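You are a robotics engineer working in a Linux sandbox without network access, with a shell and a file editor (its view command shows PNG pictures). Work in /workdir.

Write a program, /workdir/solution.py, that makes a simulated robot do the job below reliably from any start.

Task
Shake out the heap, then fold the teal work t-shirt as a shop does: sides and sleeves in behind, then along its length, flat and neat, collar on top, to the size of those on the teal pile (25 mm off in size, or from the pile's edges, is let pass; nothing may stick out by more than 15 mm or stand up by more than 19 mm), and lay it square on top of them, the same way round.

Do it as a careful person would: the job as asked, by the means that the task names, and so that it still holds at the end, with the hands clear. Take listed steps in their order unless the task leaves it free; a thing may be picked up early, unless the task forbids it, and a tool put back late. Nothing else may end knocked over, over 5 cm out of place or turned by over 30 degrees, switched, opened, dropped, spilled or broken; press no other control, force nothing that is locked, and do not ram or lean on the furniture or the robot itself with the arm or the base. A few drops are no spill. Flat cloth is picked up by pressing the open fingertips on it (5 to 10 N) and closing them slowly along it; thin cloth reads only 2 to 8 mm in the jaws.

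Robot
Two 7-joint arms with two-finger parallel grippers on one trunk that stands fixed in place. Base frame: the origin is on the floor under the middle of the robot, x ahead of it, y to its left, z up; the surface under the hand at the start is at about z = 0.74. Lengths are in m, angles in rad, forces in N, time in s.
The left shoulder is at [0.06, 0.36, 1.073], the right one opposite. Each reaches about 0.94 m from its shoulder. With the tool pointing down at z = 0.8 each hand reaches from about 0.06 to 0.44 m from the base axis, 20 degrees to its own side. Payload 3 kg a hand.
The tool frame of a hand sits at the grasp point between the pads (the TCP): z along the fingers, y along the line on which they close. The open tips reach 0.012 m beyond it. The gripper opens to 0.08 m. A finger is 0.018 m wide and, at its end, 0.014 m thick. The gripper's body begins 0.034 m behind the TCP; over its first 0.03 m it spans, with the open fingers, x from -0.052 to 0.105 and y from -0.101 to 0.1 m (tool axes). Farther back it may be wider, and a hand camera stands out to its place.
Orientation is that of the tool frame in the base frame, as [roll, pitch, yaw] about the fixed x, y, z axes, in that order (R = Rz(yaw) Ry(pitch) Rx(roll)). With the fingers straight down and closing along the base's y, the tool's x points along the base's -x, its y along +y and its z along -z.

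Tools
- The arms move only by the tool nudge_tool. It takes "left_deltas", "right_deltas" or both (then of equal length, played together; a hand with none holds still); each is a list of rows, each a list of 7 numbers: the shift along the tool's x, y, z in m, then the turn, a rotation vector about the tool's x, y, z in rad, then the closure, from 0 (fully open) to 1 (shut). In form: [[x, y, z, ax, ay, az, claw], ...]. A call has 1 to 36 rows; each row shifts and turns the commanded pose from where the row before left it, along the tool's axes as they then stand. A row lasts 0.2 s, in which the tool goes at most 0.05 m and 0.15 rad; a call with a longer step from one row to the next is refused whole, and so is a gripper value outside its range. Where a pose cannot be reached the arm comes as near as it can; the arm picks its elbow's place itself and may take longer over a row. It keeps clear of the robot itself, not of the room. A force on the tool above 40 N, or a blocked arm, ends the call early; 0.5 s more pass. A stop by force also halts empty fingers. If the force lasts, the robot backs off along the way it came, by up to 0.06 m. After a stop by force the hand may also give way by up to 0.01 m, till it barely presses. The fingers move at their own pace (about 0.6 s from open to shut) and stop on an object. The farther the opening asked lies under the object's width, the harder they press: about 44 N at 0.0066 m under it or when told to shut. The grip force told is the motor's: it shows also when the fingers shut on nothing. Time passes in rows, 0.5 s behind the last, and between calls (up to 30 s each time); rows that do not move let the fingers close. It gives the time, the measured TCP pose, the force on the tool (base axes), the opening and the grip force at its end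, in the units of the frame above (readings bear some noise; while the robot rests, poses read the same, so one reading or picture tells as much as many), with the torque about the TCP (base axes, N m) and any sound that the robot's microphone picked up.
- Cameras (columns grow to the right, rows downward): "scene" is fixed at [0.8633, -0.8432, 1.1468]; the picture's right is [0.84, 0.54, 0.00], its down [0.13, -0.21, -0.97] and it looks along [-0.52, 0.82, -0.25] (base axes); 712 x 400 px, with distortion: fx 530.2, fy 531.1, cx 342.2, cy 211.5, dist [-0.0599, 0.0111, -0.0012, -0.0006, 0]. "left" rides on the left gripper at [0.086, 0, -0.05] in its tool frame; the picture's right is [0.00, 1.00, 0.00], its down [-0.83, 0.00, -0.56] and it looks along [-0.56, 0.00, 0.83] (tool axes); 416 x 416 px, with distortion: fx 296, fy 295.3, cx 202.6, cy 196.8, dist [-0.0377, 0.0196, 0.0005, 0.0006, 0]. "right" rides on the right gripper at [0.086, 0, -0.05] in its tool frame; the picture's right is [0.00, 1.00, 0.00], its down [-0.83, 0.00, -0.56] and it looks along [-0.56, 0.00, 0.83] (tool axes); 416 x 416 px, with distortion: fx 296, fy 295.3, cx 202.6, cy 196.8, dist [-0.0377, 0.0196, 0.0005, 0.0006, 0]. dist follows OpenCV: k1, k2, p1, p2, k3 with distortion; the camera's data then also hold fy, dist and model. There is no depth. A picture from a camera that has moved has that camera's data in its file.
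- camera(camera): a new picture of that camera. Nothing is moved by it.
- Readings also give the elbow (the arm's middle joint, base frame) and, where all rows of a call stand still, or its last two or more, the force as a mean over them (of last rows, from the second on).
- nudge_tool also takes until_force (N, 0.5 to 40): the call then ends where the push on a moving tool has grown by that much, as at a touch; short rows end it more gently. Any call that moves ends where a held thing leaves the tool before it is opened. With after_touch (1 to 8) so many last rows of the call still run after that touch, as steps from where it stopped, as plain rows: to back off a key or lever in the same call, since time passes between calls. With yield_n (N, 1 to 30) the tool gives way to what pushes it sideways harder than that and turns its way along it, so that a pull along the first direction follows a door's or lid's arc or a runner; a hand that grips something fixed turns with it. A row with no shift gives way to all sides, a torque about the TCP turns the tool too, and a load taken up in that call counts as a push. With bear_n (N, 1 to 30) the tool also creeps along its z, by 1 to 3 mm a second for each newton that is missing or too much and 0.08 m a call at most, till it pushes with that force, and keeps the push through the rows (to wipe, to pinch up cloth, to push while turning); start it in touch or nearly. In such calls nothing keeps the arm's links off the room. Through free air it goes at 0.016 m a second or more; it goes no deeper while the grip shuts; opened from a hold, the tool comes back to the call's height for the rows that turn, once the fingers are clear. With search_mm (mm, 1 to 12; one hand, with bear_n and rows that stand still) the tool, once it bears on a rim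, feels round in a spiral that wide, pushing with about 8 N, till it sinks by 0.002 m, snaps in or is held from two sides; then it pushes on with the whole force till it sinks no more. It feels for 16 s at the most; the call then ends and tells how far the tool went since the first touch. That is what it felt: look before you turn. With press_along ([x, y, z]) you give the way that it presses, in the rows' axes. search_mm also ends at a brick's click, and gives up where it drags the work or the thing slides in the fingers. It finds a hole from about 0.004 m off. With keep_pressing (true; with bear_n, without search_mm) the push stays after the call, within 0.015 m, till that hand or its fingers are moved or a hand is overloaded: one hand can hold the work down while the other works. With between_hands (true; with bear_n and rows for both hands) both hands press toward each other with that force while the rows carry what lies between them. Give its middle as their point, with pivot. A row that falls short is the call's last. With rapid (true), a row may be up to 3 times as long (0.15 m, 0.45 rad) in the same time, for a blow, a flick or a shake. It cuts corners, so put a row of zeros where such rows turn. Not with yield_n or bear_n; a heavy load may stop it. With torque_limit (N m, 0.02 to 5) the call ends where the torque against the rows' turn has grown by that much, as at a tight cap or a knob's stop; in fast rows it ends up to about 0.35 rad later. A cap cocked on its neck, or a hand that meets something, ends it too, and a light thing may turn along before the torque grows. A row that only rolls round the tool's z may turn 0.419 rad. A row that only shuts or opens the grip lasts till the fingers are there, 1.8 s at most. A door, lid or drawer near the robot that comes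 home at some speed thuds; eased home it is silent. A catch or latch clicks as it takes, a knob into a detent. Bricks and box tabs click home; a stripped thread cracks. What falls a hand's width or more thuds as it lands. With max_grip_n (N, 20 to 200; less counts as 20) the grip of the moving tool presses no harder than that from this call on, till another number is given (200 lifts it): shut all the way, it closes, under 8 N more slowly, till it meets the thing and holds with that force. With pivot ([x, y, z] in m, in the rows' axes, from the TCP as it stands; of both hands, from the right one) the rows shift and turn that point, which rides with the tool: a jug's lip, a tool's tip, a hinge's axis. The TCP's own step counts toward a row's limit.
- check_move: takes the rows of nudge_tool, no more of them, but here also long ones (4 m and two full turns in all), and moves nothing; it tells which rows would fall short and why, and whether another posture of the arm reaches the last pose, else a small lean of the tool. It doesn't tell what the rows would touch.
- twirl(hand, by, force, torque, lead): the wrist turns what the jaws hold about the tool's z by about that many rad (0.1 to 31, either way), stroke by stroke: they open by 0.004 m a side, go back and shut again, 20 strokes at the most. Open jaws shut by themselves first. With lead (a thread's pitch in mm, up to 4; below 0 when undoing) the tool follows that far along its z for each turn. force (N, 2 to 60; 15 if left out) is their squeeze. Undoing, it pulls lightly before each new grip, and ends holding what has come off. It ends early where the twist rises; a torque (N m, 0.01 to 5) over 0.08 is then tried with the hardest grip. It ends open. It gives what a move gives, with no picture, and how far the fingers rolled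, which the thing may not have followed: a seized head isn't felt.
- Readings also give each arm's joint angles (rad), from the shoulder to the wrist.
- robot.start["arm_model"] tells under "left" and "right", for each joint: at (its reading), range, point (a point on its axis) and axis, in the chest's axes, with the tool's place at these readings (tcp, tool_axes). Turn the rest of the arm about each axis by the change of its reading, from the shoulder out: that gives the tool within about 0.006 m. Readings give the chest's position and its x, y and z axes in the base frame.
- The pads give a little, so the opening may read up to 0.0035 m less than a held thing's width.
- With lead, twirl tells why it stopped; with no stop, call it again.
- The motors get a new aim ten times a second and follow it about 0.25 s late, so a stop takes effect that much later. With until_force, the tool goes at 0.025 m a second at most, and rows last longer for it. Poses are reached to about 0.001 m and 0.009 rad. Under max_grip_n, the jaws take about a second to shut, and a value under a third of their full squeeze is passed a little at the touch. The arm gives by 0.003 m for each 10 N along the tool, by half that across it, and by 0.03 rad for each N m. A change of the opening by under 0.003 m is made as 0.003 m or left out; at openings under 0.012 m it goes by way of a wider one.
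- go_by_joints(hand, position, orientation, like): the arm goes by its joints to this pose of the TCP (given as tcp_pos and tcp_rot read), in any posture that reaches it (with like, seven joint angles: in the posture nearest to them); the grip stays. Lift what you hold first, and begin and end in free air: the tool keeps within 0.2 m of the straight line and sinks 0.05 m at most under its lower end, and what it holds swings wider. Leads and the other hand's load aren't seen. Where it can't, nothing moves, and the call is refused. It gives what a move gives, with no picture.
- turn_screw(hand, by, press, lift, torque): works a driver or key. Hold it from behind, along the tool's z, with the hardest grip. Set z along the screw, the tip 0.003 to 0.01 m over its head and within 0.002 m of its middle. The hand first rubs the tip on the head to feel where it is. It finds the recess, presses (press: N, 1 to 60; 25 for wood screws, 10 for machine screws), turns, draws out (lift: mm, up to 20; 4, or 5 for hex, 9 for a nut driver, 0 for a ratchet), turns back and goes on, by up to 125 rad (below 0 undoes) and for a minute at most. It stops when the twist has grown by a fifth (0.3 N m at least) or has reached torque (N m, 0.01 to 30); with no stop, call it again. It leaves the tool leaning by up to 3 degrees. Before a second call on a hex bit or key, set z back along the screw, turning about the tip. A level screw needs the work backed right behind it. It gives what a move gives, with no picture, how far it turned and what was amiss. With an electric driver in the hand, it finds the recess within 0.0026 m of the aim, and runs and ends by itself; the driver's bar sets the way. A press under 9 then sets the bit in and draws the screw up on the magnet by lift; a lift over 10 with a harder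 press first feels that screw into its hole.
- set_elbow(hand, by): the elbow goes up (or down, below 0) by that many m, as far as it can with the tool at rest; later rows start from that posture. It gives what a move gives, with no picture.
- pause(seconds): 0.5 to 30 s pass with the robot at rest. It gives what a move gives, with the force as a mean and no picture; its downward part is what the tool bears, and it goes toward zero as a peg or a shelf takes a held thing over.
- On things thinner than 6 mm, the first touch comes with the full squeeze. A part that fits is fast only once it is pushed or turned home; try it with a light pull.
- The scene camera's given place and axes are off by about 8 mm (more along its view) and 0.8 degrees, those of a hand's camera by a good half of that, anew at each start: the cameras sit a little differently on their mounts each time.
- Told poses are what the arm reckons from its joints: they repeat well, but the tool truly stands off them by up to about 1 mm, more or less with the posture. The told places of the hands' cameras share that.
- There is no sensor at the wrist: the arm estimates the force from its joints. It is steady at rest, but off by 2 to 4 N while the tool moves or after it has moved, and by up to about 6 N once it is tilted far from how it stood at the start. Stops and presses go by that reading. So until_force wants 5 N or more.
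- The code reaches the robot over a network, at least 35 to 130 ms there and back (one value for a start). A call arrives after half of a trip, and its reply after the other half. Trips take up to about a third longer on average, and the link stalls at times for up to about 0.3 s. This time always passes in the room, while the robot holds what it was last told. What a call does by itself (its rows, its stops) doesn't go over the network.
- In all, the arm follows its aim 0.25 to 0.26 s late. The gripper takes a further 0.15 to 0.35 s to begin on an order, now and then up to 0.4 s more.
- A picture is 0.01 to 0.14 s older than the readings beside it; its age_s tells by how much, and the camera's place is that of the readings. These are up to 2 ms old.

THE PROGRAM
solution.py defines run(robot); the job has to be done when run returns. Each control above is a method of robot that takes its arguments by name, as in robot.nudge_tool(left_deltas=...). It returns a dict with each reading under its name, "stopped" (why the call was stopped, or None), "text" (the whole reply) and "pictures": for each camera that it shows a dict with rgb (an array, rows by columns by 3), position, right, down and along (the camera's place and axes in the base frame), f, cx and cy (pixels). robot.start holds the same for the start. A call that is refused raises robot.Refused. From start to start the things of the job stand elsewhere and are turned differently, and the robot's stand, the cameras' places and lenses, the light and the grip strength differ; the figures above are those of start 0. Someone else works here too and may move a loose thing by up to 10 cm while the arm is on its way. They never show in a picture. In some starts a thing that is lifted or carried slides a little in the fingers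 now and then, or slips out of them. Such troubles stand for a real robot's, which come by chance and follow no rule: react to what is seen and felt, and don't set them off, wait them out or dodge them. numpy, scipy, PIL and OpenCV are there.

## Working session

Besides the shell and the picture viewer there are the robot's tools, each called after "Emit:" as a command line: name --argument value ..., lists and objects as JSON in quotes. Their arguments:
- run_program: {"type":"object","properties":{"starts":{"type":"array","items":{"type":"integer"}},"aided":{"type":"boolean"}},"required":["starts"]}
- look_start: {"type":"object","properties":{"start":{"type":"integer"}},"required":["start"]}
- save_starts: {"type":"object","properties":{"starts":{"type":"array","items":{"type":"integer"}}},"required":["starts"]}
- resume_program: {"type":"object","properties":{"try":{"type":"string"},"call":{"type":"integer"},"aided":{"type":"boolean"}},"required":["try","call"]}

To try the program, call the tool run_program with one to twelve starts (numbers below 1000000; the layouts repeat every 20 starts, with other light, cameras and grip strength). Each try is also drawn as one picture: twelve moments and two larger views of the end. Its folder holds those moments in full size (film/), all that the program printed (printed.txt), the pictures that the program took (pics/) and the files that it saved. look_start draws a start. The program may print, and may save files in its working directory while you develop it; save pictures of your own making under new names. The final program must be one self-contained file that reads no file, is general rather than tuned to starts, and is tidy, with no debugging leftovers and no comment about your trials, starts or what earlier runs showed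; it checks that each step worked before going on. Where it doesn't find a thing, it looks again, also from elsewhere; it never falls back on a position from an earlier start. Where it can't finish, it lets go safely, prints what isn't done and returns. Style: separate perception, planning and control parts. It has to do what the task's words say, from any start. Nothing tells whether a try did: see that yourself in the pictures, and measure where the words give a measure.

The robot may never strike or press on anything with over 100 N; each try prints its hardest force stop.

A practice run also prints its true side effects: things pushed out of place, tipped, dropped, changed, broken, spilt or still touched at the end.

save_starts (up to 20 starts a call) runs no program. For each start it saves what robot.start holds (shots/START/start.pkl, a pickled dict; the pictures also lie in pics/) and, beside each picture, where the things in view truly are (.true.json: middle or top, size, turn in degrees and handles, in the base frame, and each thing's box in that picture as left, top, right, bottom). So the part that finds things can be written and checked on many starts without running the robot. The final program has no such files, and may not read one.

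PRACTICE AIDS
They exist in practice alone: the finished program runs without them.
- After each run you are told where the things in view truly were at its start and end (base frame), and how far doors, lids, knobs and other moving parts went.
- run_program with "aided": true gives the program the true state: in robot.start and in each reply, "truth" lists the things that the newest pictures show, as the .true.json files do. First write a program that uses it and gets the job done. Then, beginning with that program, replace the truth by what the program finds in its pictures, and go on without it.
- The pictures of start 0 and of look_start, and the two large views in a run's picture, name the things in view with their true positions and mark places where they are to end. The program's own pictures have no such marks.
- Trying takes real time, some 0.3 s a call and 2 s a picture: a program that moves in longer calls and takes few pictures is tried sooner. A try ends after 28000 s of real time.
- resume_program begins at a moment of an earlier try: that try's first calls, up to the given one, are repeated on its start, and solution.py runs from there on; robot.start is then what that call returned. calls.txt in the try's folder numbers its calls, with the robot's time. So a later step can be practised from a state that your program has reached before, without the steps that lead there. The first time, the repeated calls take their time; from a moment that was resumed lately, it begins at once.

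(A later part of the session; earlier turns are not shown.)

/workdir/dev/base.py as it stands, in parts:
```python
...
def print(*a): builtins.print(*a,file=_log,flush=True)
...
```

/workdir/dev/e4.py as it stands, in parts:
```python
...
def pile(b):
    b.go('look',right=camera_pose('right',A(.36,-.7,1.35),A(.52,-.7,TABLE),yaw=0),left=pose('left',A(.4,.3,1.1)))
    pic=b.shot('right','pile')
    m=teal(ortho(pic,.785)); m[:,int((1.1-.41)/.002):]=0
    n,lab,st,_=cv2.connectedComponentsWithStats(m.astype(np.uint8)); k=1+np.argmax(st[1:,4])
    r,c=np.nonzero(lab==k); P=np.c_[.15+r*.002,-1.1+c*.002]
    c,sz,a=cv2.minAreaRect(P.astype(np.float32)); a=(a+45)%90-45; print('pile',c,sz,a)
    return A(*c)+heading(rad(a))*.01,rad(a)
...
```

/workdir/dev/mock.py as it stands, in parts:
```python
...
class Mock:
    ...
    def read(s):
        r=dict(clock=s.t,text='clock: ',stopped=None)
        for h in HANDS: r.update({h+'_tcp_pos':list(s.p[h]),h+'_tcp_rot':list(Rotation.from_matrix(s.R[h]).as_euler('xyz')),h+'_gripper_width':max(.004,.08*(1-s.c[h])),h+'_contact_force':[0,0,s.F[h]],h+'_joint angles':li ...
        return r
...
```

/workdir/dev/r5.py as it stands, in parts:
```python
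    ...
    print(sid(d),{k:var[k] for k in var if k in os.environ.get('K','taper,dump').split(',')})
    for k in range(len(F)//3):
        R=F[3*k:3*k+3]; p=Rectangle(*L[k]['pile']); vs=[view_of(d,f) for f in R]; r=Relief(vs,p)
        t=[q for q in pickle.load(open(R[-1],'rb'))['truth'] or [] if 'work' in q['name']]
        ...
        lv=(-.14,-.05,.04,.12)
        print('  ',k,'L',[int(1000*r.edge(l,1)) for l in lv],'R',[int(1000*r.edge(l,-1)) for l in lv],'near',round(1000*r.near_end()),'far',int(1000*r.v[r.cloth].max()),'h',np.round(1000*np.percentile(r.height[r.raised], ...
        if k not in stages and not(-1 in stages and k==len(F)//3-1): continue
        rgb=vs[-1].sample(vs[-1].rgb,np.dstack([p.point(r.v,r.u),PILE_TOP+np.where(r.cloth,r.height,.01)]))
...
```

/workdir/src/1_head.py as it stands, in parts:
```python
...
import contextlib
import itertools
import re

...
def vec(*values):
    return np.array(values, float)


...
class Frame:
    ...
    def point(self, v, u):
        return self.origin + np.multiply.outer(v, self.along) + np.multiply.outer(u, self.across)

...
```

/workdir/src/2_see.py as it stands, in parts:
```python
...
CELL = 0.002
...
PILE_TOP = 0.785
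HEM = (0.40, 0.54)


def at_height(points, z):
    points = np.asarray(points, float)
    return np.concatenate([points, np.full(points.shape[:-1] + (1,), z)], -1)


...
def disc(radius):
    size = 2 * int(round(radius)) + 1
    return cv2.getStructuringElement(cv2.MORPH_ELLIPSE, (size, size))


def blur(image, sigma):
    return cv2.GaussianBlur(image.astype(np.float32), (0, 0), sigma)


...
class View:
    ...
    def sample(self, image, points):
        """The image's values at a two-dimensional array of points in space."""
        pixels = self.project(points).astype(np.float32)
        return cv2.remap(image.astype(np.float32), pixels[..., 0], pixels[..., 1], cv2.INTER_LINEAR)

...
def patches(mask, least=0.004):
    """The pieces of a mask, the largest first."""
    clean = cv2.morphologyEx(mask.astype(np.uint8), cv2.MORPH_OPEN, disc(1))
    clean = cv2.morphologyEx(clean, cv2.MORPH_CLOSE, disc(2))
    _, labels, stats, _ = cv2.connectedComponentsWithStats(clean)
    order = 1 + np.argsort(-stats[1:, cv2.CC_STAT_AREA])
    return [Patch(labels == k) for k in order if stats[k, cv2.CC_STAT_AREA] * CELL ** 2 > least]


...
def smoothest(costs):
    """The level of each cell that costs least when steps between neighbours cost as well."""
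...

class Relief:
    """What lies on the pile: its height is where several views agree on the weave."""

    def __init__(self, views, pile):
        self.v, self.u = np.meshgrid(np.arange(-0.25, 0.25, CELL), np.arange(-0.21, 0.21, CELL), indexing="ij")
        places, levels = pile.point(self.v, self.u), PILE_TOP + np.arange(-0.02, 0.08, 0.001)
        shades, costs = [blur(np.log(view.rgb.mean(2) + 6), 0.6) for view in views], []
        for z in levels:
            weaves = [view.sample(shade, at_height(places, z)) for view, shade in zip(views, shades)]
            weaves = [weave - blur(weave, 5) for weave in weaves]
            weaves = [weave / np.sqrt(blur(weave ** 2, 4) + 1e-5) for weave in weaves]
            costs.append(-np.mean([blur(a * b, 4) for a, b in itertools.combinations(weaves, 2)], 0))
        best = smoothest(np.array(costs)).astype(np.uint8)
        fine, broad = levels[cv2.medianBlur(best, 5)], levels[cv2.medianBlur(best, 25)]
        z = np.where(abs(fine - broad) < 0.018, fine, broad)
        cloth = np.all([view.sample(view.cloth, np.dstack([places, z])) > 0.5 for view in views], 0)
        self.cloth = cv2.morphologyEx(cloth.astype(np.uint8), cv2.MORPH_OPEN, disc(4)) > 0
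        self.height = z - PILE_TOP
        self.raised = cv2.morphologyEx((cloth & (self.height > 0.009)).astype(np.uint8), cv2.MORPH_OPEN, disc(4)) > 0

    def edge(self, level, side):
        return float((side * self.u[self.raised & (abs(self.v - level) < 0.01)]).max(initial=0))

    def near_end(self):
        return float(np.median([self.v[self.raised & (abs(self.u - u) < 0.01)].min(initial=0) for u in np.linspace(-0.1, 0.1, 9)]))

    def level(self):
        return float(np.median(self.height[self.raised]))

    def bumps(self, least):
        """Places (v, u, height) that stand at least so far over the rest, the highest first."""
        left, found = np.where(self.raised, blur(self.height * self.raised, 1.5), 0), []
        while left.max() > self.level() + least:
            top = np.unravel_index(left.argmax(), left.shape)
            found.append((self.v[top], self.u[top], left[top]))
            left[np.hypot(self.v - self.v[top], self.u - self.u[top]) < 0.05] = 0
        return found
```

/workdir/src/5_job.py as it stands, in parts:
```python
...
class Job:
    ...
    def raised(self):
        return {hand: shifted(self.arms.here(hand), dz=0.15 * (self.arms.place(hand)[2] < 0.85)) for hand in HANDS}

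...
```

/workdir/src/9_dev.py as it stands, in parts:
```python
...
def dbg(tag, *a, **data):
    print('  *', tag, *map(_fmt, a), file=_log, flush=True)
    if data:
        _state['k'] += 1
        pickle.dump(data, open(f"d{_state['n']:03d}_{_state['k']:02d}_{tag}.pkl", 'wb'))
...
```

View /workdir/dev/v.png

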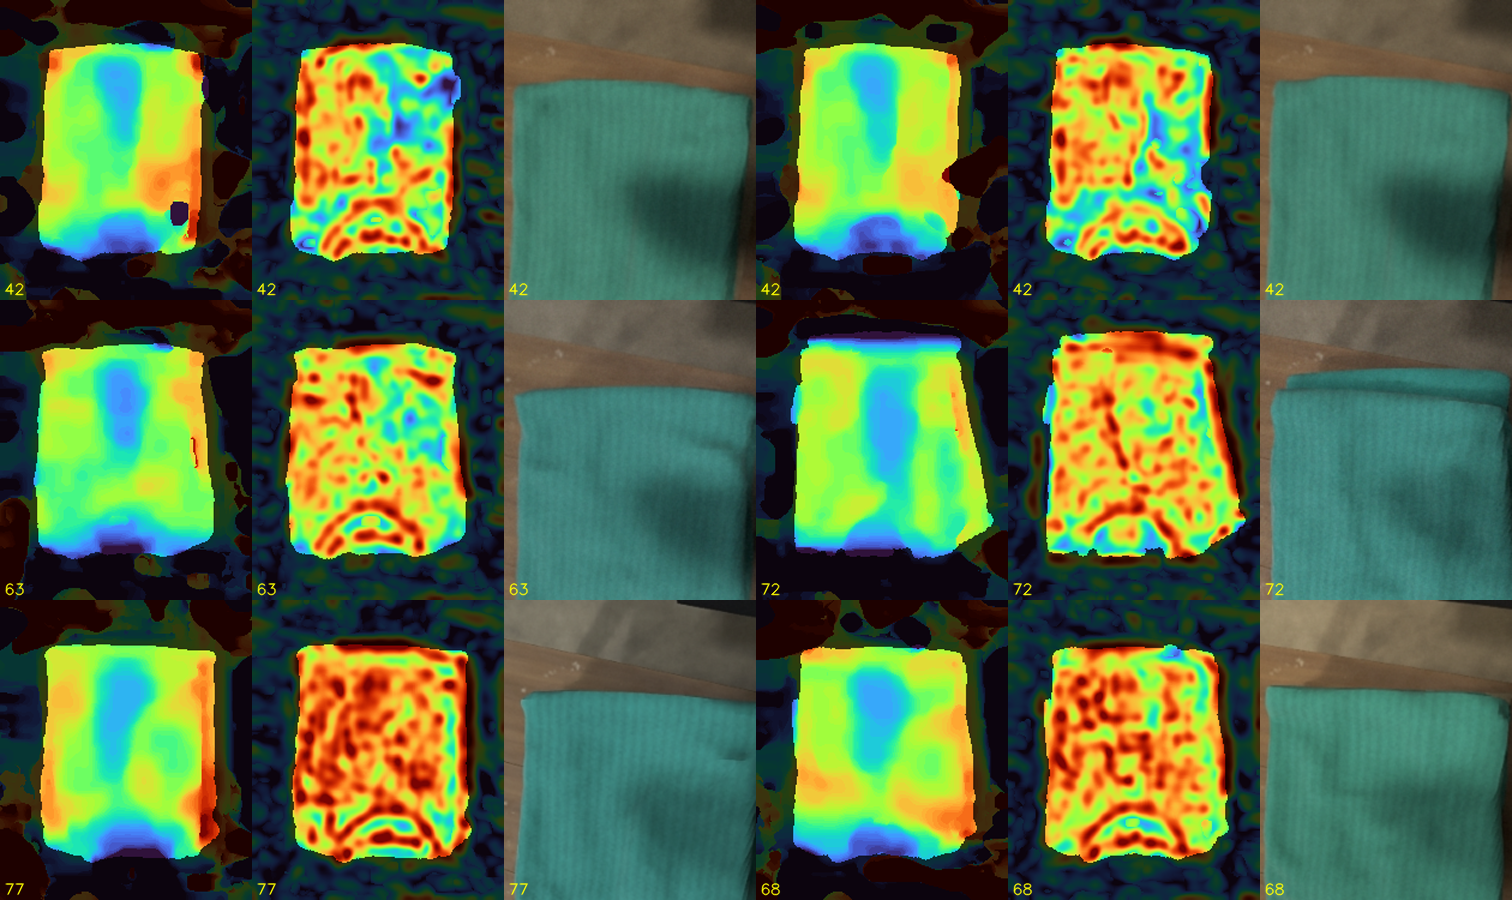

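```bash
cd /workdir; grep -h -A1 "touch_down<push_board" runs/031_*/log.txt runs/032_*/log.txt | grep " r " | awk '{print $0}' | sed 's/.*p=\[\(.*\)\] F.*/\1/' | awk '{print ($2<-0.5?"fetch":"return"), $3}' | sort | uniq -c
python3 - <<'E'
p='src/2_see.py'; s=open(p).read()
a=s.index("class Relief:")
s=s[:a]+'''class Relief:
    """What lies on the pile, in the pile's frame: its height is where several views agree on the weave."""

    def __init__(self, views, pile):
        self.v, self.u = np.meshgrid(np.arange(-0.25, 0.25, CELL), np.arange(-0.21, 0.21, CELL), indexing="ij")
        places, levels = pile.point(self.v, self.u), PILE_TOP + np.arange(-0.02, 0.08, 0.001)
        shades, costs = [blur(np.log(view.rgb.mean(2) + 6), 0.6) for view in views], []
        for z in levels:
            weaves = [view.sample(shade, at_height(places, z)) for view, shade in zip(views, shades)]
            weaves = [weave - blur(weave, 4) for weave in weaves]
            common = np.mean([weave / np.sqrt(blur(weave ** 2, 4) + 1e-5) for weave in weaves], 0)
            costs.append(-1.3 * blur(common ** 2, 4))
        best = smoothest(np.array(costs)).astype(np.uint8)
        fine, broad = levels[cv2.medianBlur(best, 5)], levels[cv2.medianBlur(best, 25)]
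        z = np.where(abs(fine - broad) < 0.018, fine, broad)
        cloth = np.all([view.sample(view.cloth, np.dstack([places, z])) > 0.5 for view in views], 0)
        self.cloth, self.raised = opened(cloth, 4), opened(cloth & (z > PILE_TOP + 0.009), 4)
        self.height = blur((z - PILE_TOP) * self.raised, 1.5)
        self.area = self.raised.sum() * CELL ** 2
        self.level = float(np.median(self.height[self.raised])) if self.area else 0.0

    def edge(self, level, side):
        return float((side * self.u[self.raised & (abs(self.v - level) < 0.01)]).max(initial=0))

    def end(self, way):
        return float(np.median([(way * self.v[self.raised & (abs(self.u - u) < 0.01)]).max(initial=0)
                                for u in np.linspace(-0.1, 0.1, 9)]))

    def bumps(self, least):
        """Places (v, u, height) that stand at least so far over the rest, the highest first."""
        left, found = self.height.copy(), []
        while left.max() > self.level + least:
            top = np.unravel_index(left.argmax(), left.shape)
            found.append((self.v[top], self.u[top], left[top]))
            left[np.hypot(self.v - self.v[top], self.u - self.u[top]) < 0.05] = 0
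        return found

    def core(self):
        """The place (v, u, height) that lies deepest within the raised cloth."""
        depth = cv2.distanceTransform(self.raised.astype(np.uint8), cv2.DIST_L2, 5)
        best = np.unravel_index(depth.argmax(), depth.shape)
        return self.v[best], self.u[best], self.height[best]

    def faults(self, pile):
        """What keeps the shirt from lying neatly on the pile."""
        half = pile.width / 2
        edges = {side: np.array([self.edge(v, side) for v in np.linspace(-0.14, 0.1, 7)]) for side in (1, -1)}
        bulge = max((side * self.u[self.cloth]).max(initial=0) - max(np.median(edges[side]), half) for side in edges)
        off = max(abs(np.median(part) + 0.003 - half) for edge in edges.values() for part in np.array_split(edge, 2))
        far = self.v[self.cloth].max(initial=0) - pile.length / 2
        dbg('faults', 1000 * vec(bulge, off, self.end(-1) - pile.length / 2, self.end(1) - pile.length / 2, far, self.level, self.height.max() - self.level))  #DEV
        checks = {"its sides are off the pile's edges": off > LET_PASS,
                  "its fold is off the pile's edge": abs(self.end(-1) - pile.length / 2) > LET_PASS,
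                  "its collar is off the pile's edge": far > 0.01 + LET_PASS or self.end(1) < pile.length / 2 - 0.07,
                  "something sticks out": bulge > STICK_OUT,
                  "something stands up": bool(self.bumps(STAND_UP))}
        return [fault for fault, found in checks.items() if found]
'''
s=s.replace('''def blur(image''','''def opened(mask, radius):
    return cv2.morphologyEx(mask.astype(np.uint8), cv2.MORPH_OPEN, disc(radius)) > 0


def blur(image''')
s=s.replace('''    clean = cv2.morphologyEx(mask.astype(np.uint8), cv2.MORPH_OPEN, disc(1))
    clean = cv2.morphologyEx(clean, cv2.MORPH_CLOSE, disc(2))
''','''    clean = cv2.morphologyEx(opened(mask, 1).astype(np.uint8), cv2.MORPH_CLOSE, disc(2))
''')
s=s.replace("HEM = (0.40, 0.54)\n","HEM = (0.40, 0.54)\nLET_PASS, STICK_OUT, STAND_UP = 0.025, 0.015, 0.019\n")
open(p,'w').write(s)
p='src/1_head.py'; s=open(p).read(); s=s.replace("import itertools\n",""); open(p,'w').write(s)
s=open('dev/r5.py').read()
s=s.replace("round(1000*r.near_end())","round(-1000*r.end(-1))").replace("for k in range(len(F)//3):\n        R=F[3*k:3*k+3];","N=len(F)//max(len(L),1)\n    for k in range(len(L)):\n        R=F[N*k:N*k+N];").replace("k==len(F)//3-1","k==len(L)-1")
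s=s.replace("        if k not in stages","        dbg=lambda t,a:print('      bulge off near end far level bump',np.round(a),end=' '); print(r.faults(p)); dbg=lambda *a,**k:None\n        if k not in stages")
open('dev/r5.py','w').write(s)
E
python3 dev/r5.py 32,34,35,37 0 | grep -v "^   [12]" | cut -c1-200 | head -60
```

```text
      1 fetch 0.751
      1 fetch 0.752
     16 fetch 0.753
     10 fetch 0.754
      1 fetch 0.757
      5 return 0.754
     24 return 0.755
      3 return 0.756
      1 return 0.757
      1 return 0.766
      1 return 0.767
60 {'taper': '-0.008', 'dump': '0.200'}
   0 L [138, 148, 162, 168] R [129, 133, 157, 145] near -178 far 176 h [24. 35. 39.] top 38 [[118, 166], [101, -173], [94, -103], [80, 71]]
      bulge off near end far level bump [ 26.  25.   2. -34.  -0.  24.  15.] ["its sides are off the pile's edges", 'something sticks out']
      bulge off near end far level bump [ 22.  17.   6. -22.  -0.  24.  12.] ['something sticks out']
      bulge off near end far level bump [ 32.  31.   4. -18.   8.  20.  13.] ["its sides are off the pile's edges", 'something sticks out']
61 {'taper': '-0.008', 'dump': '0.200'}
   0 L [128, 128, 138, 142] R [135, 141, 147, 147] near -178 far 184 h [27. 39. 40.] top 42 [[122, 103], [102, -166], [92, -85], [94, 50]]
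      bulge off near end far level bump [ 34.  10.   1. -17.   7.  27.  13.] ['something sticks out']
      bulge off near end far level bump [  4.  12.   1. -17.   7.  25.  12.] []
      bulge off near end far level bump [ 32.  38.  -7. -13.  15.  23.  22.] ["its sides are off the pile's edges", 'something sticks out', 'something stands up']
63 {'taper': '0.006', 'dump': '0.150'}
   0 L [128, 132, 140, 144] R [137, 147, 153, 147] near -172 far 182 h [22. 35. 41.] top 44 [[126, 91], [128, -134], [88, -75], [73, 55]]
      bulge off near end far level bump [  6.  12.  -4. -12.   6.  22.  19.] ['something stands up']
      bulge off near end far level bump [  6.  12.  -0. -12.   6.  24.  18.] []
      bulge off near end far level bump [36. 28. -6. -6. 24. 22. 18.] ["its sides are off the pile's edges", 'something sticks out']
64 {'taper': '0.006', 'dump': '0.200'}
   0 L [148, 152, 166, 166] R [143, 153, 149, 153] near -170 far 196 h [20. 32. 37.] top 38 [[126, 121], [115, -169], [116, -95], [93, 47]]
      bulge off near end far level bump [ 10.  27.  -7. -43.  19.  20.  17.] ["its sides are off the pile's edges"]
      bulge off near end far level bump [ 10.  25.  -7. -47.  21.  18.  12.] []
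      bulge off near end far level bump [ 32.  29.  -9. -27.  21.  17.  20.] ["its sides are off the pile's edges", 'something sticks out', 'something stands up']
65 {'taper': '-0.008', 'dump': '0.200'}
   0 L [146, 156, 170, 154] R [133, 139, 151, 161] near -166 far 208 h [19. 30. 31.] top 39 [[130, 163], [122, -166], [109, -76], [138, 102]]
      bulge off near end far level bump [ 26.  30. -10. -12.  32.  19.  12.] ["its sides are off the pile's edges", 'something sticks out']
      bulge off near end far level bump [ 28.  26. -10.  -6.  28.  20.   9.] ["its sides are off the pile's edges", 'something sticks out']
      bulge off near end far level bump [ 24.  38. -12. -18.  30.  21.  17.] ["its sides are off the pile's edges", 'something sticks out']
66 {'taper': '0.006', 'dump': '0.150'}
   0 L [140, 148, 160, 166] R [137, 145, 149, 149] near -174 far 182 h [23. 41. 46.] top 45 [[129, 161], [112, -138], [86, -135], [88, 69]]
      bulge off near end far level bump [ 16.  22.  -2. -26.   6.  23.  23.] ['something sticks out', 'something stands up']
68 {'taper': '0.006', 'dump': '0.200'}
   0 L [138, 140, 150, 156] R [135, 149, 141, 147] near -172 far 186 h [25. 39. 43.] top 41 [[129, 94], [109, -112], [85, -106], [85, 22]]
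      bulge off near end far level bump [ 8. 12. -4. -4. 10. 25. 18.] []
72 {'taper': '-0.008', 'dump': '0.150'}
   0 L [132, 148, 168, 184] R [133, 147, 137, 147] near -178 far 178 h [23. 35. 36.] top 38 [[133, 195], [132, -128], [93, -104], [133, 66]]
      bulge off near end far level bump [ 26.  34.   2. -16.   2.  23.  13.] ["its sides are off the pile's edges", 'something sticks out']
      bulge off near end far level bump [ 30.  32.   2. -16.   4.  22.  13.] ["its sides are off the pile's edges", 'something sticks out']
74 {'taper': '0.006', 'dump': '0.150'}
   0 L [130, 140, 150, 156] R [137, 145, 163, 169] near -164 far 202 h [25. 38. 40.] top 41 [[121, 102], [131, -178], [139, -151], [102, 84]]
      bulge off near end far level bump [ 18.  28. -12.   6.  26.  25.  15.] ["its sides are off the pile's edges", 'something sticks out']
      bulge off near end far level bump [16. 30. -8.  2. 26. 22. 15.] ["its sides are off the pile's edges", 'something sticks out']
      bulge off near end far level bump [ 20.  32. -10. -16.  30.  22.  16.] ["its sides are off the pile's edges", 'something sticks out']
75 {'taper': '-0.008', 'dump': '0.200'}
76 {'taper': '-0.008', 'dump': '0.150'}
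   0 L [136, 134, 142, 146] R [135, 143, 153, 155] near -174 far 192 h [23. 38. 40.] top 43 [[121, 82], [118, -176], [99, -76], [97, 50]]
      bulge off near end far level bump [  6.  17.  -3. -21.  15.  23.  17.] []
77 {'taper': '-0.008', 'dump': '0.200'}
   0 L [148, 144, 146, 154] R [131, 133, 141, 141] near -174 far 186 h [24. 47. 51.] top 51 [[111, 128], [106, -135], [96, -111], [78, 34]]
      bulge off near end far level bump [ 8.  8. -3. -5.  9. 24. 27.] ['something stands up']
      bulge off near end far level bump [10. 12.  1. -5.  9. 23. 19.] ['something stands up']
      bulge off near end far level bump [40. 36. -9.  1. 21. 20. 28.] ["its sides are off the pile's edges", 'something sticks out', 'something stands up']
42 {}
   0 L [130, 134, 134, 136] R [137, 147, 151, 155] near -170 far 180 h [25. 42. 44.] top 46 [[145, 87], [113, -131], [101, -91], [65, 87]]
      bulge off near end far level bump [ 8. 19. -5. -7.  5. 25. 20.] ['something stands up']
42 {}
   0 L [122, 124, 138, 128] R [129, 135, 141, 143] near -172 far 182 h [24. 38. 43.] top 46 [[127, 99], [108, -101], [99, -73], [53, 67]]
      bulge off near end far level bump [  4.  14.  -3. -19.   7.  24.  19.] ['something stands up']
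42 {}
   0 L [124, 124, 124, 116] R [129, 135, 137, 145] near -174 far 186 h [24. 39. 46.] top 47 [[146, 84], [122, -115], [99, -63], [56, 57]]
      bulge off near end far level bump [ 6. 13. -1. -9. 11. 24. 22.] ['something stands up']
      bulge off near end far level bump [  8.  11.  -3. -13.   7.  24.  20.] ['something stands up']
      bulge off near end far level bump [ 8. 11. -1. -7. 11. 24. 14.] []
```

```bash
cd /workdir; wc -l src/*; cat src/1_head.py; cat src/5_job.py
```

```text
   67 src/1_head.py
  431 src/2_see.py
  229 src/3_plan.py
  128 src/4_ctrl.py
  390 src/5_job.py
   51 src/9_dev.py
 1296 total
"""Shake out a t-shirt, fold it as a shop does and lay it square on the pile."""
import contextlib
import re

import cv2
import numpy as np
from scipy.ndimage import grey_erosion, map_coordinates
from scipy.optimize import least_squares
from scipy.spatial.transform import Rotation

TABLE = 0.74
HANDS = ("left", "right")
OTHER = {"left": "right", "right": "left"}
SIDE = {"left": 1, "right": -1}
SHOULDER = {"left": np.array([0.06, 0.36, 1.073]), "right": np.array([0.06, -0.36, 1.073])}
REACH = (0.27, 0.87)
QUARTER = np.pi / 2
rad = np.radians


class Trouble(Exception):
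    """A step did not come out as it should."""


def vec(*values):
    return np.array(values, float)


def norm(v):
    return float(np.linalg.norm(v))


def unit(v):
    return np.asarray(v, float) / max(norm(v), 1e-9)


def heading(a):
    return vec(np.cos(a), np.sin(a))


def angle(v):
    return float(np.arctan2(v[1], v[0]))


def perp(v):
    return vec(-v[1], v[0])


def wrap(a, period=2 * np.pi):
    return (a + period / 2) % period - period / 2


class Frame:
    """Axes on the table: v runs along the heading, u to the left of it."""

    def __init__(self, origin, turn):
        self.origin, self.turn = np.asarray(origin, float), turn
        self.along, self.across = heading(turn), perp(heading(turn))

    def point(self, v, u):
        return self.origin + np.multiply.outer(v, self.along) + np.multiply.outer(u, self.across)

    def coords(self, points):
        offset = np.asarray(points)[..., :2] - self.origin
        return offset @ self.along, offset @ self.across


# ------------------------------------------------------------------- the job

FOLDING_PLACE = Frame((0.25, -0.138), rad(7))
MIDDLE_Y = -0.12
DIAGONAL = 0.65
SHIRT_LENGTH = 0.68
SIDE_SLACK = 0.055
LENGTH_SLACK = 0.04
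SWING_ROWS = 7
ATTEMPTS = 4


def require(condition, complaint):
    if not condition:
        raise Trouble(complaint)


class Job:
    def __init__(self, robot):
        self.arms = Arms(robot)
        self.pile = None
        self.home = None
        self.face_down = False
        self.last_lobe = vec(0, 0)

    # Looking

    def calibrate(self):
        """Find how each hand camera sits on its mount, from four views of the table."""
        views = {hand: [] for hand in HANDS}
        for eye, target, yaw in [((0.35, 0.18, 1.15), (0.5, 0.2), 40), ((0.62, 0.2, 1.2), (0.5, 0.2), -160),
                                 ((0.5, 0.3, 1.25), (0.52, 0.1), -70), ((0.38, 0.22, 1.4), (0.55, 0.12), 0)]:
            self.arms.go({hand: camera_pose(hand, vec(eye[0], MIDDLE_Y + SIDE[hand] * eye[1], eye[2]),
                                            vec(target[0], MIDDLE_Y + SIDE[hand] * target[1], TABLE),
                                            SIDE[hand] * rad(yaw)) for hand in HANDS})
            for hand in HANDS:
                views[hand].append(self.arms.look(hand))
        self.arms.mounts = {hand: calibrate(views[hand]) for hand in HANDS}
        dbg('mounts', mounts=self.arms.mounts)  #DEV

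    def survey(self):
        """Look down with both cameras, from elsewhere if need be; finds the pile and returns the shirt's patch."""
        arms = self.arms
        for dx, dy in ((0, 0), (0.08, -0.15), (-0.05, 0.15)):
            arms.go({"left": camera_pose("left", vec(0.40 + dx, 0.02 + dy, 1.42), vec(0.64 + dx, dy - 0.08, TABLE), 0),
                     "right": camera_pose("right", vec(0.40 + dx, dy - 0.42, 1.42), vec(0.62 + dx, dy - 0.44, TABLE), 0)})
            for hand in HANDS:
                arms.unwind(hand)
            views = [arms.look(hand) for hand in HANDS]
            self.pile = track_pile(views[1], self.pile) if self.pile else find_pile(views[1])
            if self.pile and find_shirt(views, self.pile):
                return self.shirt_in(views)
        raise Trouble("the shirt or the pile is not in sight")

    def look_at_pile(self, v=0.0, u=0.0, z=1.3):
        """A view of the pile from a place over it."""
        pile = self.pile
        self.arms.go({"left": pose("left", vec(0.4, 0.1, 1.25)),
                      "right": camera_pose("right", vec(*pile.point(v, u), z), vec(*pile.origin, PILE_TOP), pile.turn)})
        return self.arms.look("right")

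    def measure_pile(self):
        """Take the pile's size from straight above, where its sides do not show."""
        self.survey()
        self.pile = find_pile(self.look_at_pile(-0.06)) or self.pile
        dbg('pile size', self.pile.origin, np.degrees(self.pile.turn), self.pile.length, self.pile.width)  #DEV

    def shirt_in(self, views):
        shirt = find_shirt(views, self.pile)
        require(shirt, "the shirt is not in sight")
        dbg('shirt', self.pile.origin, np.degrees(self.pile.turn), shirt.area, shirt=shirt.outline, pile=self.pile.corners())  #DEV
        return shirt

    def body(self, shirt, guess):
        body = fit_body(shirt, guess)
        dbg('body', body.origin, np.degrees(body.turn), body.length, body.width)  #DEV
        dbg('edges', [[round(edge_at(shirt, body, v, side) * 1000) for v in np.arange(-0.575, 0, 0.05)] for side in (1, -1)])  #DEV
        return body

    # Moving both hands

    def pair(self, x, z, apart):
        """Both hands side by side, with the cloth between them."""
        return {hand: pose(hand, vec(x, MIDDLE_Y + SIDE[hand] * apart / 2, z), 0) for hand in HANDS}

    def raised(self):
        return {hand: shifted(self.arms.here(hand), dz=0.15 * (self.arms.place(hand)[2] < 0.85)) for hand in HANDS}

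    def carry(self, pairs, **options):
        self.arms.go({hand: [pair[hand] for pair in pairs] for hand in HANDS}, **options)

    def tighten(self, most):
        """Move the hands apart till the cloth is taut; returns how far apart they should stay."""
        arms = self.arms
        way = unit(arms.place("left") - arms.place("right"))
        arms.go({hand: shifted(arms.here(hand), *(SIDE[hand] * most / 2 * way)) for hand in HANDS},
                slack=1, until_force=5)
        arms.check_grip(HANDS)
        apart = norm(arms.place("left") - arms.place("right")) - 0.012
        dbg('apart', apart)  #DEV
        return apart

    def put_down(self):
        """Lower cloth that hangs from a hand onto the middle of the table, open both hands and raise them."""
        arms = self.arms
        with contextlib.suppress(Trouble):
            if any(arms.holds(hand) and arms.place(hand)[2] > TABLE + 0.25 for hand in HANDS):
                self.carry([self.raised(), self.pair(0.55, 1.3, 0.3), self.pair(0.55, TABLE + 0.12, 0.3)])
        with contextlib.suppress(Trouble):
            arms.let_go([hand for hand in HANDS if arms.holds(hand) or arms.place(hand)[2] < 1.0], 0.15)

    # Opening the heap

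    def pinch_tip(self, hand, shirt, tip):
        inward = shirt.inward(tip)
        dbg('tip', hand, tip, inward, marks=[tip])  #DEV
        require(can_pinch(hand, tip + 0.02 * inward, self.pile), f"the {hand} hand cannot get at the shirt's tip")
        self.arms.pinch({hand: pinch_pose(hand, tip + 0.02 * inward, inward)}, tip + 0.1 * inward)

    def take_lobe(self, shirt):
        """Pinch the part that sticks out most; returns the hand that holds it."""
        for place in shirt.lobes():
            for hand in ("right", "left"):
                if can_pinch(hand, place + 0.02 * shirt.inward(place), self.pile) and norm(place - self.last_lobe) > 0.03:
                    self.last_lobe = place
                    self.pinch_tip(hand, shirt, place)
                    return hand
        raise Trouble("the shirt is out of reach")

    def hang(self, hand, over):
        """Lift the shirt clear of the table; returns the length that hangs down."""
        arms, other = self.arms, OTHER[hand]
        grip = vec(0.52, MIDDLE_Y - 0.02, 1.6)
        watch = camera_pose(other, vec(0.36, grip[1] + 0.62 * SIDE[other], 1.05), vec(*grip[:2], 1.05))
        arms.go({hand: [pose(hand, vec(*over, max(arms.place(hand)[2], 1.0))), pose(hand, grip, lean=rad(80))],
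                 other: [shifted(arms.here(other), dz=0.1 * (arms.place(other)[2] < 1.1)), watch]}, calm=SWING_ROWS)
        arms.check_grip([hand])
        length = hanging_length(arms.look(other), self.pile, arms.place(hand))
        dbg('length', hand, length)  #DEV
        require(length > 0.15, "the shirt does not hang from the hand")
        return length

    def take_lowest(self, hand, length):
        """Trail the lowest tip onto the table and pinch it with the other hand."""
        arms, other = self.arms, OTHER[hand]
        way = vec(0, SIDE[hand])
        spot = vec(0.55, MIDDLE_Y) - 0.1 * way
        touch = pose(hand, vec(*spot, TABLE + length + 0.02))
        trailed = pose(hand, vec(*(spot + 0.38 * way), TABLE + max(length - 0.2, 0.15)))
        watch = camera_pose(other, vec(*(spot - 0.1 * way), 1.2), vec(*(spot + 0.07 * way), TABLE), angle(way))
        arms.go({hand: [touch, trailed], other: [arms.here(other), watch]}, calm=SWING_ROWS)
        shirt = self.shirt_in([arms.look(other)])
        self.pinch_tip(other, shirt, shirt.tip(-way))

    def lay_diagonal(self, keeper, length):
        """Trail the shirt out on the table from both hands; one keeps its hold, the other looks."""
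        arms, free, apart = self.arms, OTHER[keeper], min(length - 0.08, 0.66)
        self.carry([self.raised(), self.pair(0.78, 1.24, apart)], calm=6)
        arms.check_grip(HANDS)
        self.carry([self.pair(0.78, 1.18, apart), self.pair(0.40, 0.94, apart), self.pair(0.36, 0.84, apart - 0.02)])
        arms.let_go([free])
        arms.go({free: camera_pose(free, vec(0.45, MIDDLE_Y + SIDE[free] * 0.15, 1.35), vec(0.6, MIDDLE_Y, TABLE), 0)})
        return arms.look(free)

    def take_sleeves(self, shirt):
        """Work round the shirt from tip to tip till each hand holds the sleeve that lays it face down.

        Hung by a sleeve, its lowest tip is the far corner of the hem. Trailed out by these two,
        it shows its collar, and the other sleeve lies farthest off."""
        arms, hand, over = self.arms, self.take_lobe(shirt), shirt.middle
        for _ in range(6):
            length, other = self.hang(hand, over), OTHER[hand]
            self.take_lowest(hand, length)
            if length < DIAGONAL:
                over = (arms.place("left") + arms.place("right"))[:2] / 2
                arms.go({hand: pose(hand, vec(*arms.place(hand)[:2], TABLE + 0.1))})
                arms.let_go([hand])
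                hand = other
                continue
            view = self.lay_diagonal(hand, length)
            shirt = self.shirt_in([view])
            collar = find_collar(shirt)
            hem_side = "left" if collar and collar.along[1] > 0 else "right"
            front = collar and shows_front(view, collar)
            far = shirt.tip(unit(vec(1, SIDE[hem_side] * (0.6 if collar else 0.3))))
            dbg('diagonal', hand, bool(collar), front, hem_side)  #DEV
            if front and hem_side == other:
                return self.pinch_tip(other, shirt, far)
            arms.let_go([hand])
            hand, over = hem_side if front else "right", shirt.middle
            arms.go({OTHER[hand]: pose(OTHER[hand], vec(0.42, SIDE[OTHER[hand]] * 0.4, 1.15))})
            arms.unwind(OTHER[hand])
            self.pinch_tip(hand, shirt, far)
        raise Trouble("the shirt does not open")

    def show_hem(self):
        """Hold the shirt by its sleeves and trail its hem out on the table."""
        self.carry([self.raised(), self.pair(0.62, 1.32, 0.57)])
        apart = self.tighten(0.14)
        self.carry([self.pair(0.86, 1.3, apart)], calm=6)
        self.carry([self.pair(0.86, 1.23, apart), self.pair(0.42, 1.0, apart), self.pair(0.35, 0.84, apart - 0.05)])
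        self.arms.let_go(HANDS)

    def shake_and_lay(self, corners):
        """Take both hem corners, shake the shirt out and lay it with its collar toward the robot."""
        arms, place = self.arms, FOLDING_PLACE
        across = unit(corners["left"] - corners["right"])
        down = -perp(across)
        grips = {hand: corners[hand] - 0.018 * down - 0.015 * SIDE[hand] * across for hand in HANDS}
        dbg('hem', corners, marks=list(corners.values()))  #DEV
        arms.pinch({hand: pinch_pose(hand, grips[hand], across, angle(down) - SIDE[hand] * np.pi) for hand in HANDS},
                   (grips["left"] + grips["right"]) / 2 - 0.2 * down)

        def held(v, z, apart):
            return {hand: sheet_pose(hand, vec(*place.point(v, SIDE[hand] * apart / 2), z),
                                     place.turn + np.pi, place.along) for hand in HANDS}

        self.carry([self.raised(), held(0.2, 1.42, norm(grips["left"] - grips["right"]) - 0.03)], calm=SWING_ROWS)
        apart = self.tighten(0.1)
        flicks = [held(0.2, z, apart) for z in (1.5, 1.5, 1.39, 1.39) * 2 + (1.42,)]
        arms.play({hand: [shifted(f[hand], closure=1) for f in flicks] for hand in HANDS}, rapid=True)
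        arms.check_grip(HANDS)
        self.carry([held(-0.04, 1.42, apart)], calm=SWING_ROWS)
        self.carry([held(v, z, apart) for v, z in np.linspace((-0.04, TABLE + 0.46), (V['hem'], TABLE + 0.04), 8)])
        arms.check_grip(HANDS)
        arms.let_go(HANDS)

    def open_out(self):
        shirt = self.survey()
        if not (self.face_down and find_hem(shirt)):
            self.face_down = False
            self.take_sleeves(shirt)
            self.show_hem()
            shirt = self.survey()
        corners = find_hem(shirt)
        require(corners, "the hem does not lie out")
        self.face_down = True
        self.shake_and_lay(corners)

    # Folding

    def fold_side(self, hand, shirt, body, hinges):
        """Turn one side in: its own hand takes the hem corner, the other reaches under for the sleeve."""
        arms, side, other = self.arms, SIDE[hand], OTHER[hand]
        holds = {other: sleeve_end(shirt, body, side, other), hand: (-0.028, edge_at(shirt, body, -0.03, side) - V['inset'])}
        grips = {h: body.point(v, side * u) for h, (v, u) in holds.items()}
        landings = {h: within_reach(h, body.point(v, side * (2 * hinges(v) - u + (SIDE_SLACK if h == hand else V['sleeve'])))) for h, (v, u) in holds.items()}
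        dbg('grips', holds, marks=[*grips.values(), *landings.values()])  #DEV
        clear = pose(hand, vec(0.7, grips[hand][1], 1.25), body.turn + np.pi)
        arms.go({hand: clear, other: low_pose(other, vec(0.45, MIDDLE_Y, 1.0), 30)})
        arms.unwind(other)
        arms.pinch({other: low_pose(other, vec(*grips[other], TABLE + 0.012), 30)}, body.point(-0.5, 0), NARROW_OPENING)
        lifted = low_pose(other, vec(*(grips[other] - 0.01 * side * body.across), TABLE + 0.05))
        arms.go({other: [shifted(arms.here(other), dz=0.03), lifted]})
        arms.pinch({hand: pinch_pose(hand, grips[hand], body.across, body.turn + np.pi)}, body.point(-0.2, 0), NARROW_OPENING)
        yaw = arms.here(hand)[3]
        arms.go({hand: [upright_pose(hand, p, yaw) for p in fold_arc(grips[hand], landings[hand], 0.7, 0.02, 0.032)],
                 other: [low_pose(other, p) for p in fold_arc(grips[other], landings[other], 0.6, 0.045, 0.04)]}, step=0.04)
        arms.check_grip(HANDS)
        arms.wipe_off(HANDS, -0.025 * side * body.across)
        arms.go({hand: clear})

    def fold_sides(self):
        def half(v):
            return self.pile.width / 2 - V['half'] - V['taper'] * (1 + v / 0.56)

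        shirt = self.survey()
        body = self.body(shirt, FOLDING_PLACE)
        require(find_hem(shirt) and HEM[0] < body.width < HEM[1], "the shirt does not lie flat")
        self.fold_side("right", shirt, body, half)
        shirt = self.survey()
        body = self.body(shirt, body)
        self.fold_side("left", shirt, body, lambda v: 2 * half(v) - edge_at(shirt, body, np.clip(v, -0.5, -0.05), -1))

    def fold_length(self):
        """Bring the hem over to the shoulders; returns the frame of the strip."""
        arms, shirt = self.arms, self.survey()
        strip = self.body(shirt, FOLDING_PLACE)
        require(abs(strip.width - self.pile.width) < 0.06, "the sides are not folded in")
        fold = self.pile.length + 0.01 - SHIRT_LENGTH
        holds = {hand: SIDE[hand] * (edge_at(shirt, strip, -0.08, SIDE[hand]) - 0.025) for hand in HANDS}
        level = farthest_pinch(strip, holds)
        require(level, "the hem is out of reach")
        dbg('length fold', fold, level)  #DEV
        arms.pinch(carrying_poses(strip, level, holds, TABLE + 0.012), strip.point(level, 0))
        arc = fold_arc(vec(level, 0), vec(2 * fold - level + LENGTH_SLACK, 0), 0.6, 0.017, 0.05)
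        self.carry([carrying_poses(strip, v, holds, z) for v, _, z in arc], step=0.04)
        arms.check_grip(HANDS)
        arms.let_go(HANDS)
        return strip

    # Stacking

    def push_board(self, goal, side):
        """Slide the board with the right hand's open fingertips against one long edge."""
        arms, tracks = self.arms, push_tracks(self.pile, goal, side)
        dbg('push', self.pile.origin, np.degrees(self.pile.turn), goal.origin, np.degrees(goal.turn), [np.degrees(t[-1].turn) for t in tracks])  #DEV

        def against(frame, z, back=0.0):
            return pushing_pose(frame, back, z, side > 0)

        start, end = tracks[0][0], tracks[-1][-1]
        arms.go({"right": [against(start, 1.0, 0.03), against(start, TABLE + 0.1, 0.03), against(start, TABLE + 0.019, 0.02)]}, slack=0.01)
        arms.touch_down(["right"])
        z = arms.place("right")[2] + 0.0032
        for track in tracks:
            arms.go({"right": [against(track[0], z, 0.02)]}, step=0.03)
            arms.go({"right": [against(frame, z) for frame in track] + [against(track[-1], z, 0.02)]}, step=0.012, slack=0.012)
            require(arms.place("right")[2] < z + 0.003, "the fingers ride up on the board")
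        arms.go({"right": [against(end, z + 0.01, 0.03), against(end, 1.0, 0.03)]})
        self.pile = self.pile.moved_to(goal)

    def lay_on_pile(self, holds, length, lift):
        """Raise the packet that the hands hold by its fold and lay it on the pile collar first."""
        arms, pile, half = self.arms, self.pile, (holds["left"] - holds["right"]) / 2 + 0.002
        track = [carrying_poses(pile, v, {hand: u + SIDE[hand] * half for hand in HANDS}, z) for v, u, z in laying_track(pile, length)]
        self.carry(lift + track[:1], calm=SWING_ROWS)
        arms.check_grip(HANDS)
        self.carry(track[1:], step=0.03)
        arms.check_grip(HANDS)
        arms.let_go(HANDS)

    def turn_onto_pile(self, shirt, strip):
        """Lifted by its fold and laid the other way, the packet comes to lie face up."""
        end = end_of(shirt, strip)
        holds = {hand: SIDE[hand] * (edge_at(shirt, strip, end - 0.03, SIDE[hand]) - V['grip']) for hand in HANDS}
        length = SHIRT_LENGTH + end
        dbg('packet', end, holds, length)  #DEV
        dbg('edges', [[round(edge_at(shirt, strip, v, side) * 1000) for v in np.arange(-0.575, end, 0.025)] for side in (1, -1)])  #DEV
        self.arms.pinch(carrying_poses(strip, end - 0.012, holds, TABLE + 0.014), strip.point(end - 0.2, 0), NARROW_OPENING)
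        self.lay_on_pile(holds, length, [carrying_poses(strip, end - back, holds, TABLE + up)
                                         for back, up in ((0.03, 0.1), (0.12, 0.3), (0.14, length + 0.11))])
        return length

    def pat(self, bumps):
        """Press bumps down with the right hand's fingertips."""
        arms, pile = self.arms, self.pile
        for v, u, height in sorted(bumps, key=lambda bump: (bump[1] > 0, bump[0] * bump[1])):
            above = pose("right", vec(*pile.point(v, u), PILE_TOP + height + 0.03), pile.turn + QUARTER, 0, PAT_OPENING)
            arms.go({"right": [above, shifted(above, dz=-0.025)]})
            arms.press(["right"], 7)
            arms.go({"right": above})

    def inspect(self):
        """The relief of what lies on the pile."""
        relief = Relief([self.look_at_pile(v, u, z) for v, u, z in ((-0.1, 0.1, 1.22), (-0.1, -0.1, 1.22), (0.05, 0, 1.24))], self.pile)
        dbg('laid', [round(1000 * relief.edge(v, s)) for s in (1, -1) for v in (-0.14, 0, 0.12)], relief.near_end(), 1000 * np.percentile(relief.height[relief.raised], [50, 99.5, 100]), pile=(self.pile.origin, self.pile.turn, self.pile.length, self.pile.width))  #DEV
        return relief

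    def stack(self, strip):
        shirt = self.survey()
        self.home = self.pile
        self.push_board(place_beside(shirt, self.pile), -1)
        length = self.turn_onto_pile(self.survey(), strip)
        self.inspect()
        self.pat()
        self.lay_again(self.inspect(), length)
        self.inspect()
        self.return_board()
        self.pile = track_pile(self.look_at_pile(-0.06), self.pile)

    def return_board(self):
        if self.home and norm(self.pile.origin - self.home.origin) > 0.025:
            seen = track_pile(self.look_at_pile(-0.06), self.pile)
            if norm(seen.origin - self.pile.origin) > 0.025:
                self.pile = seen
            self.push_board(self.home, 1)


V = dict(inset=0.016, hem=0.61, sleeve=0.05, taper=0.004, dump=0.06, veer=0.0, grip=0.06, half=0.003)


def run(robot):
    job = Job(robot)
    job.calibrate()
    job.measure_pile()
    for _ in range(ATTEMPTS):
        try:
            job.open_out()
            job.fold_sides()
            job.stack(job.fold_length())
            return
        except Trouble as trouble:
            print("Trouble:", trouble)
            dbg('TROUBLE', trouble)  #DEV
            job.put_down()
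            if job.home:
                return
```

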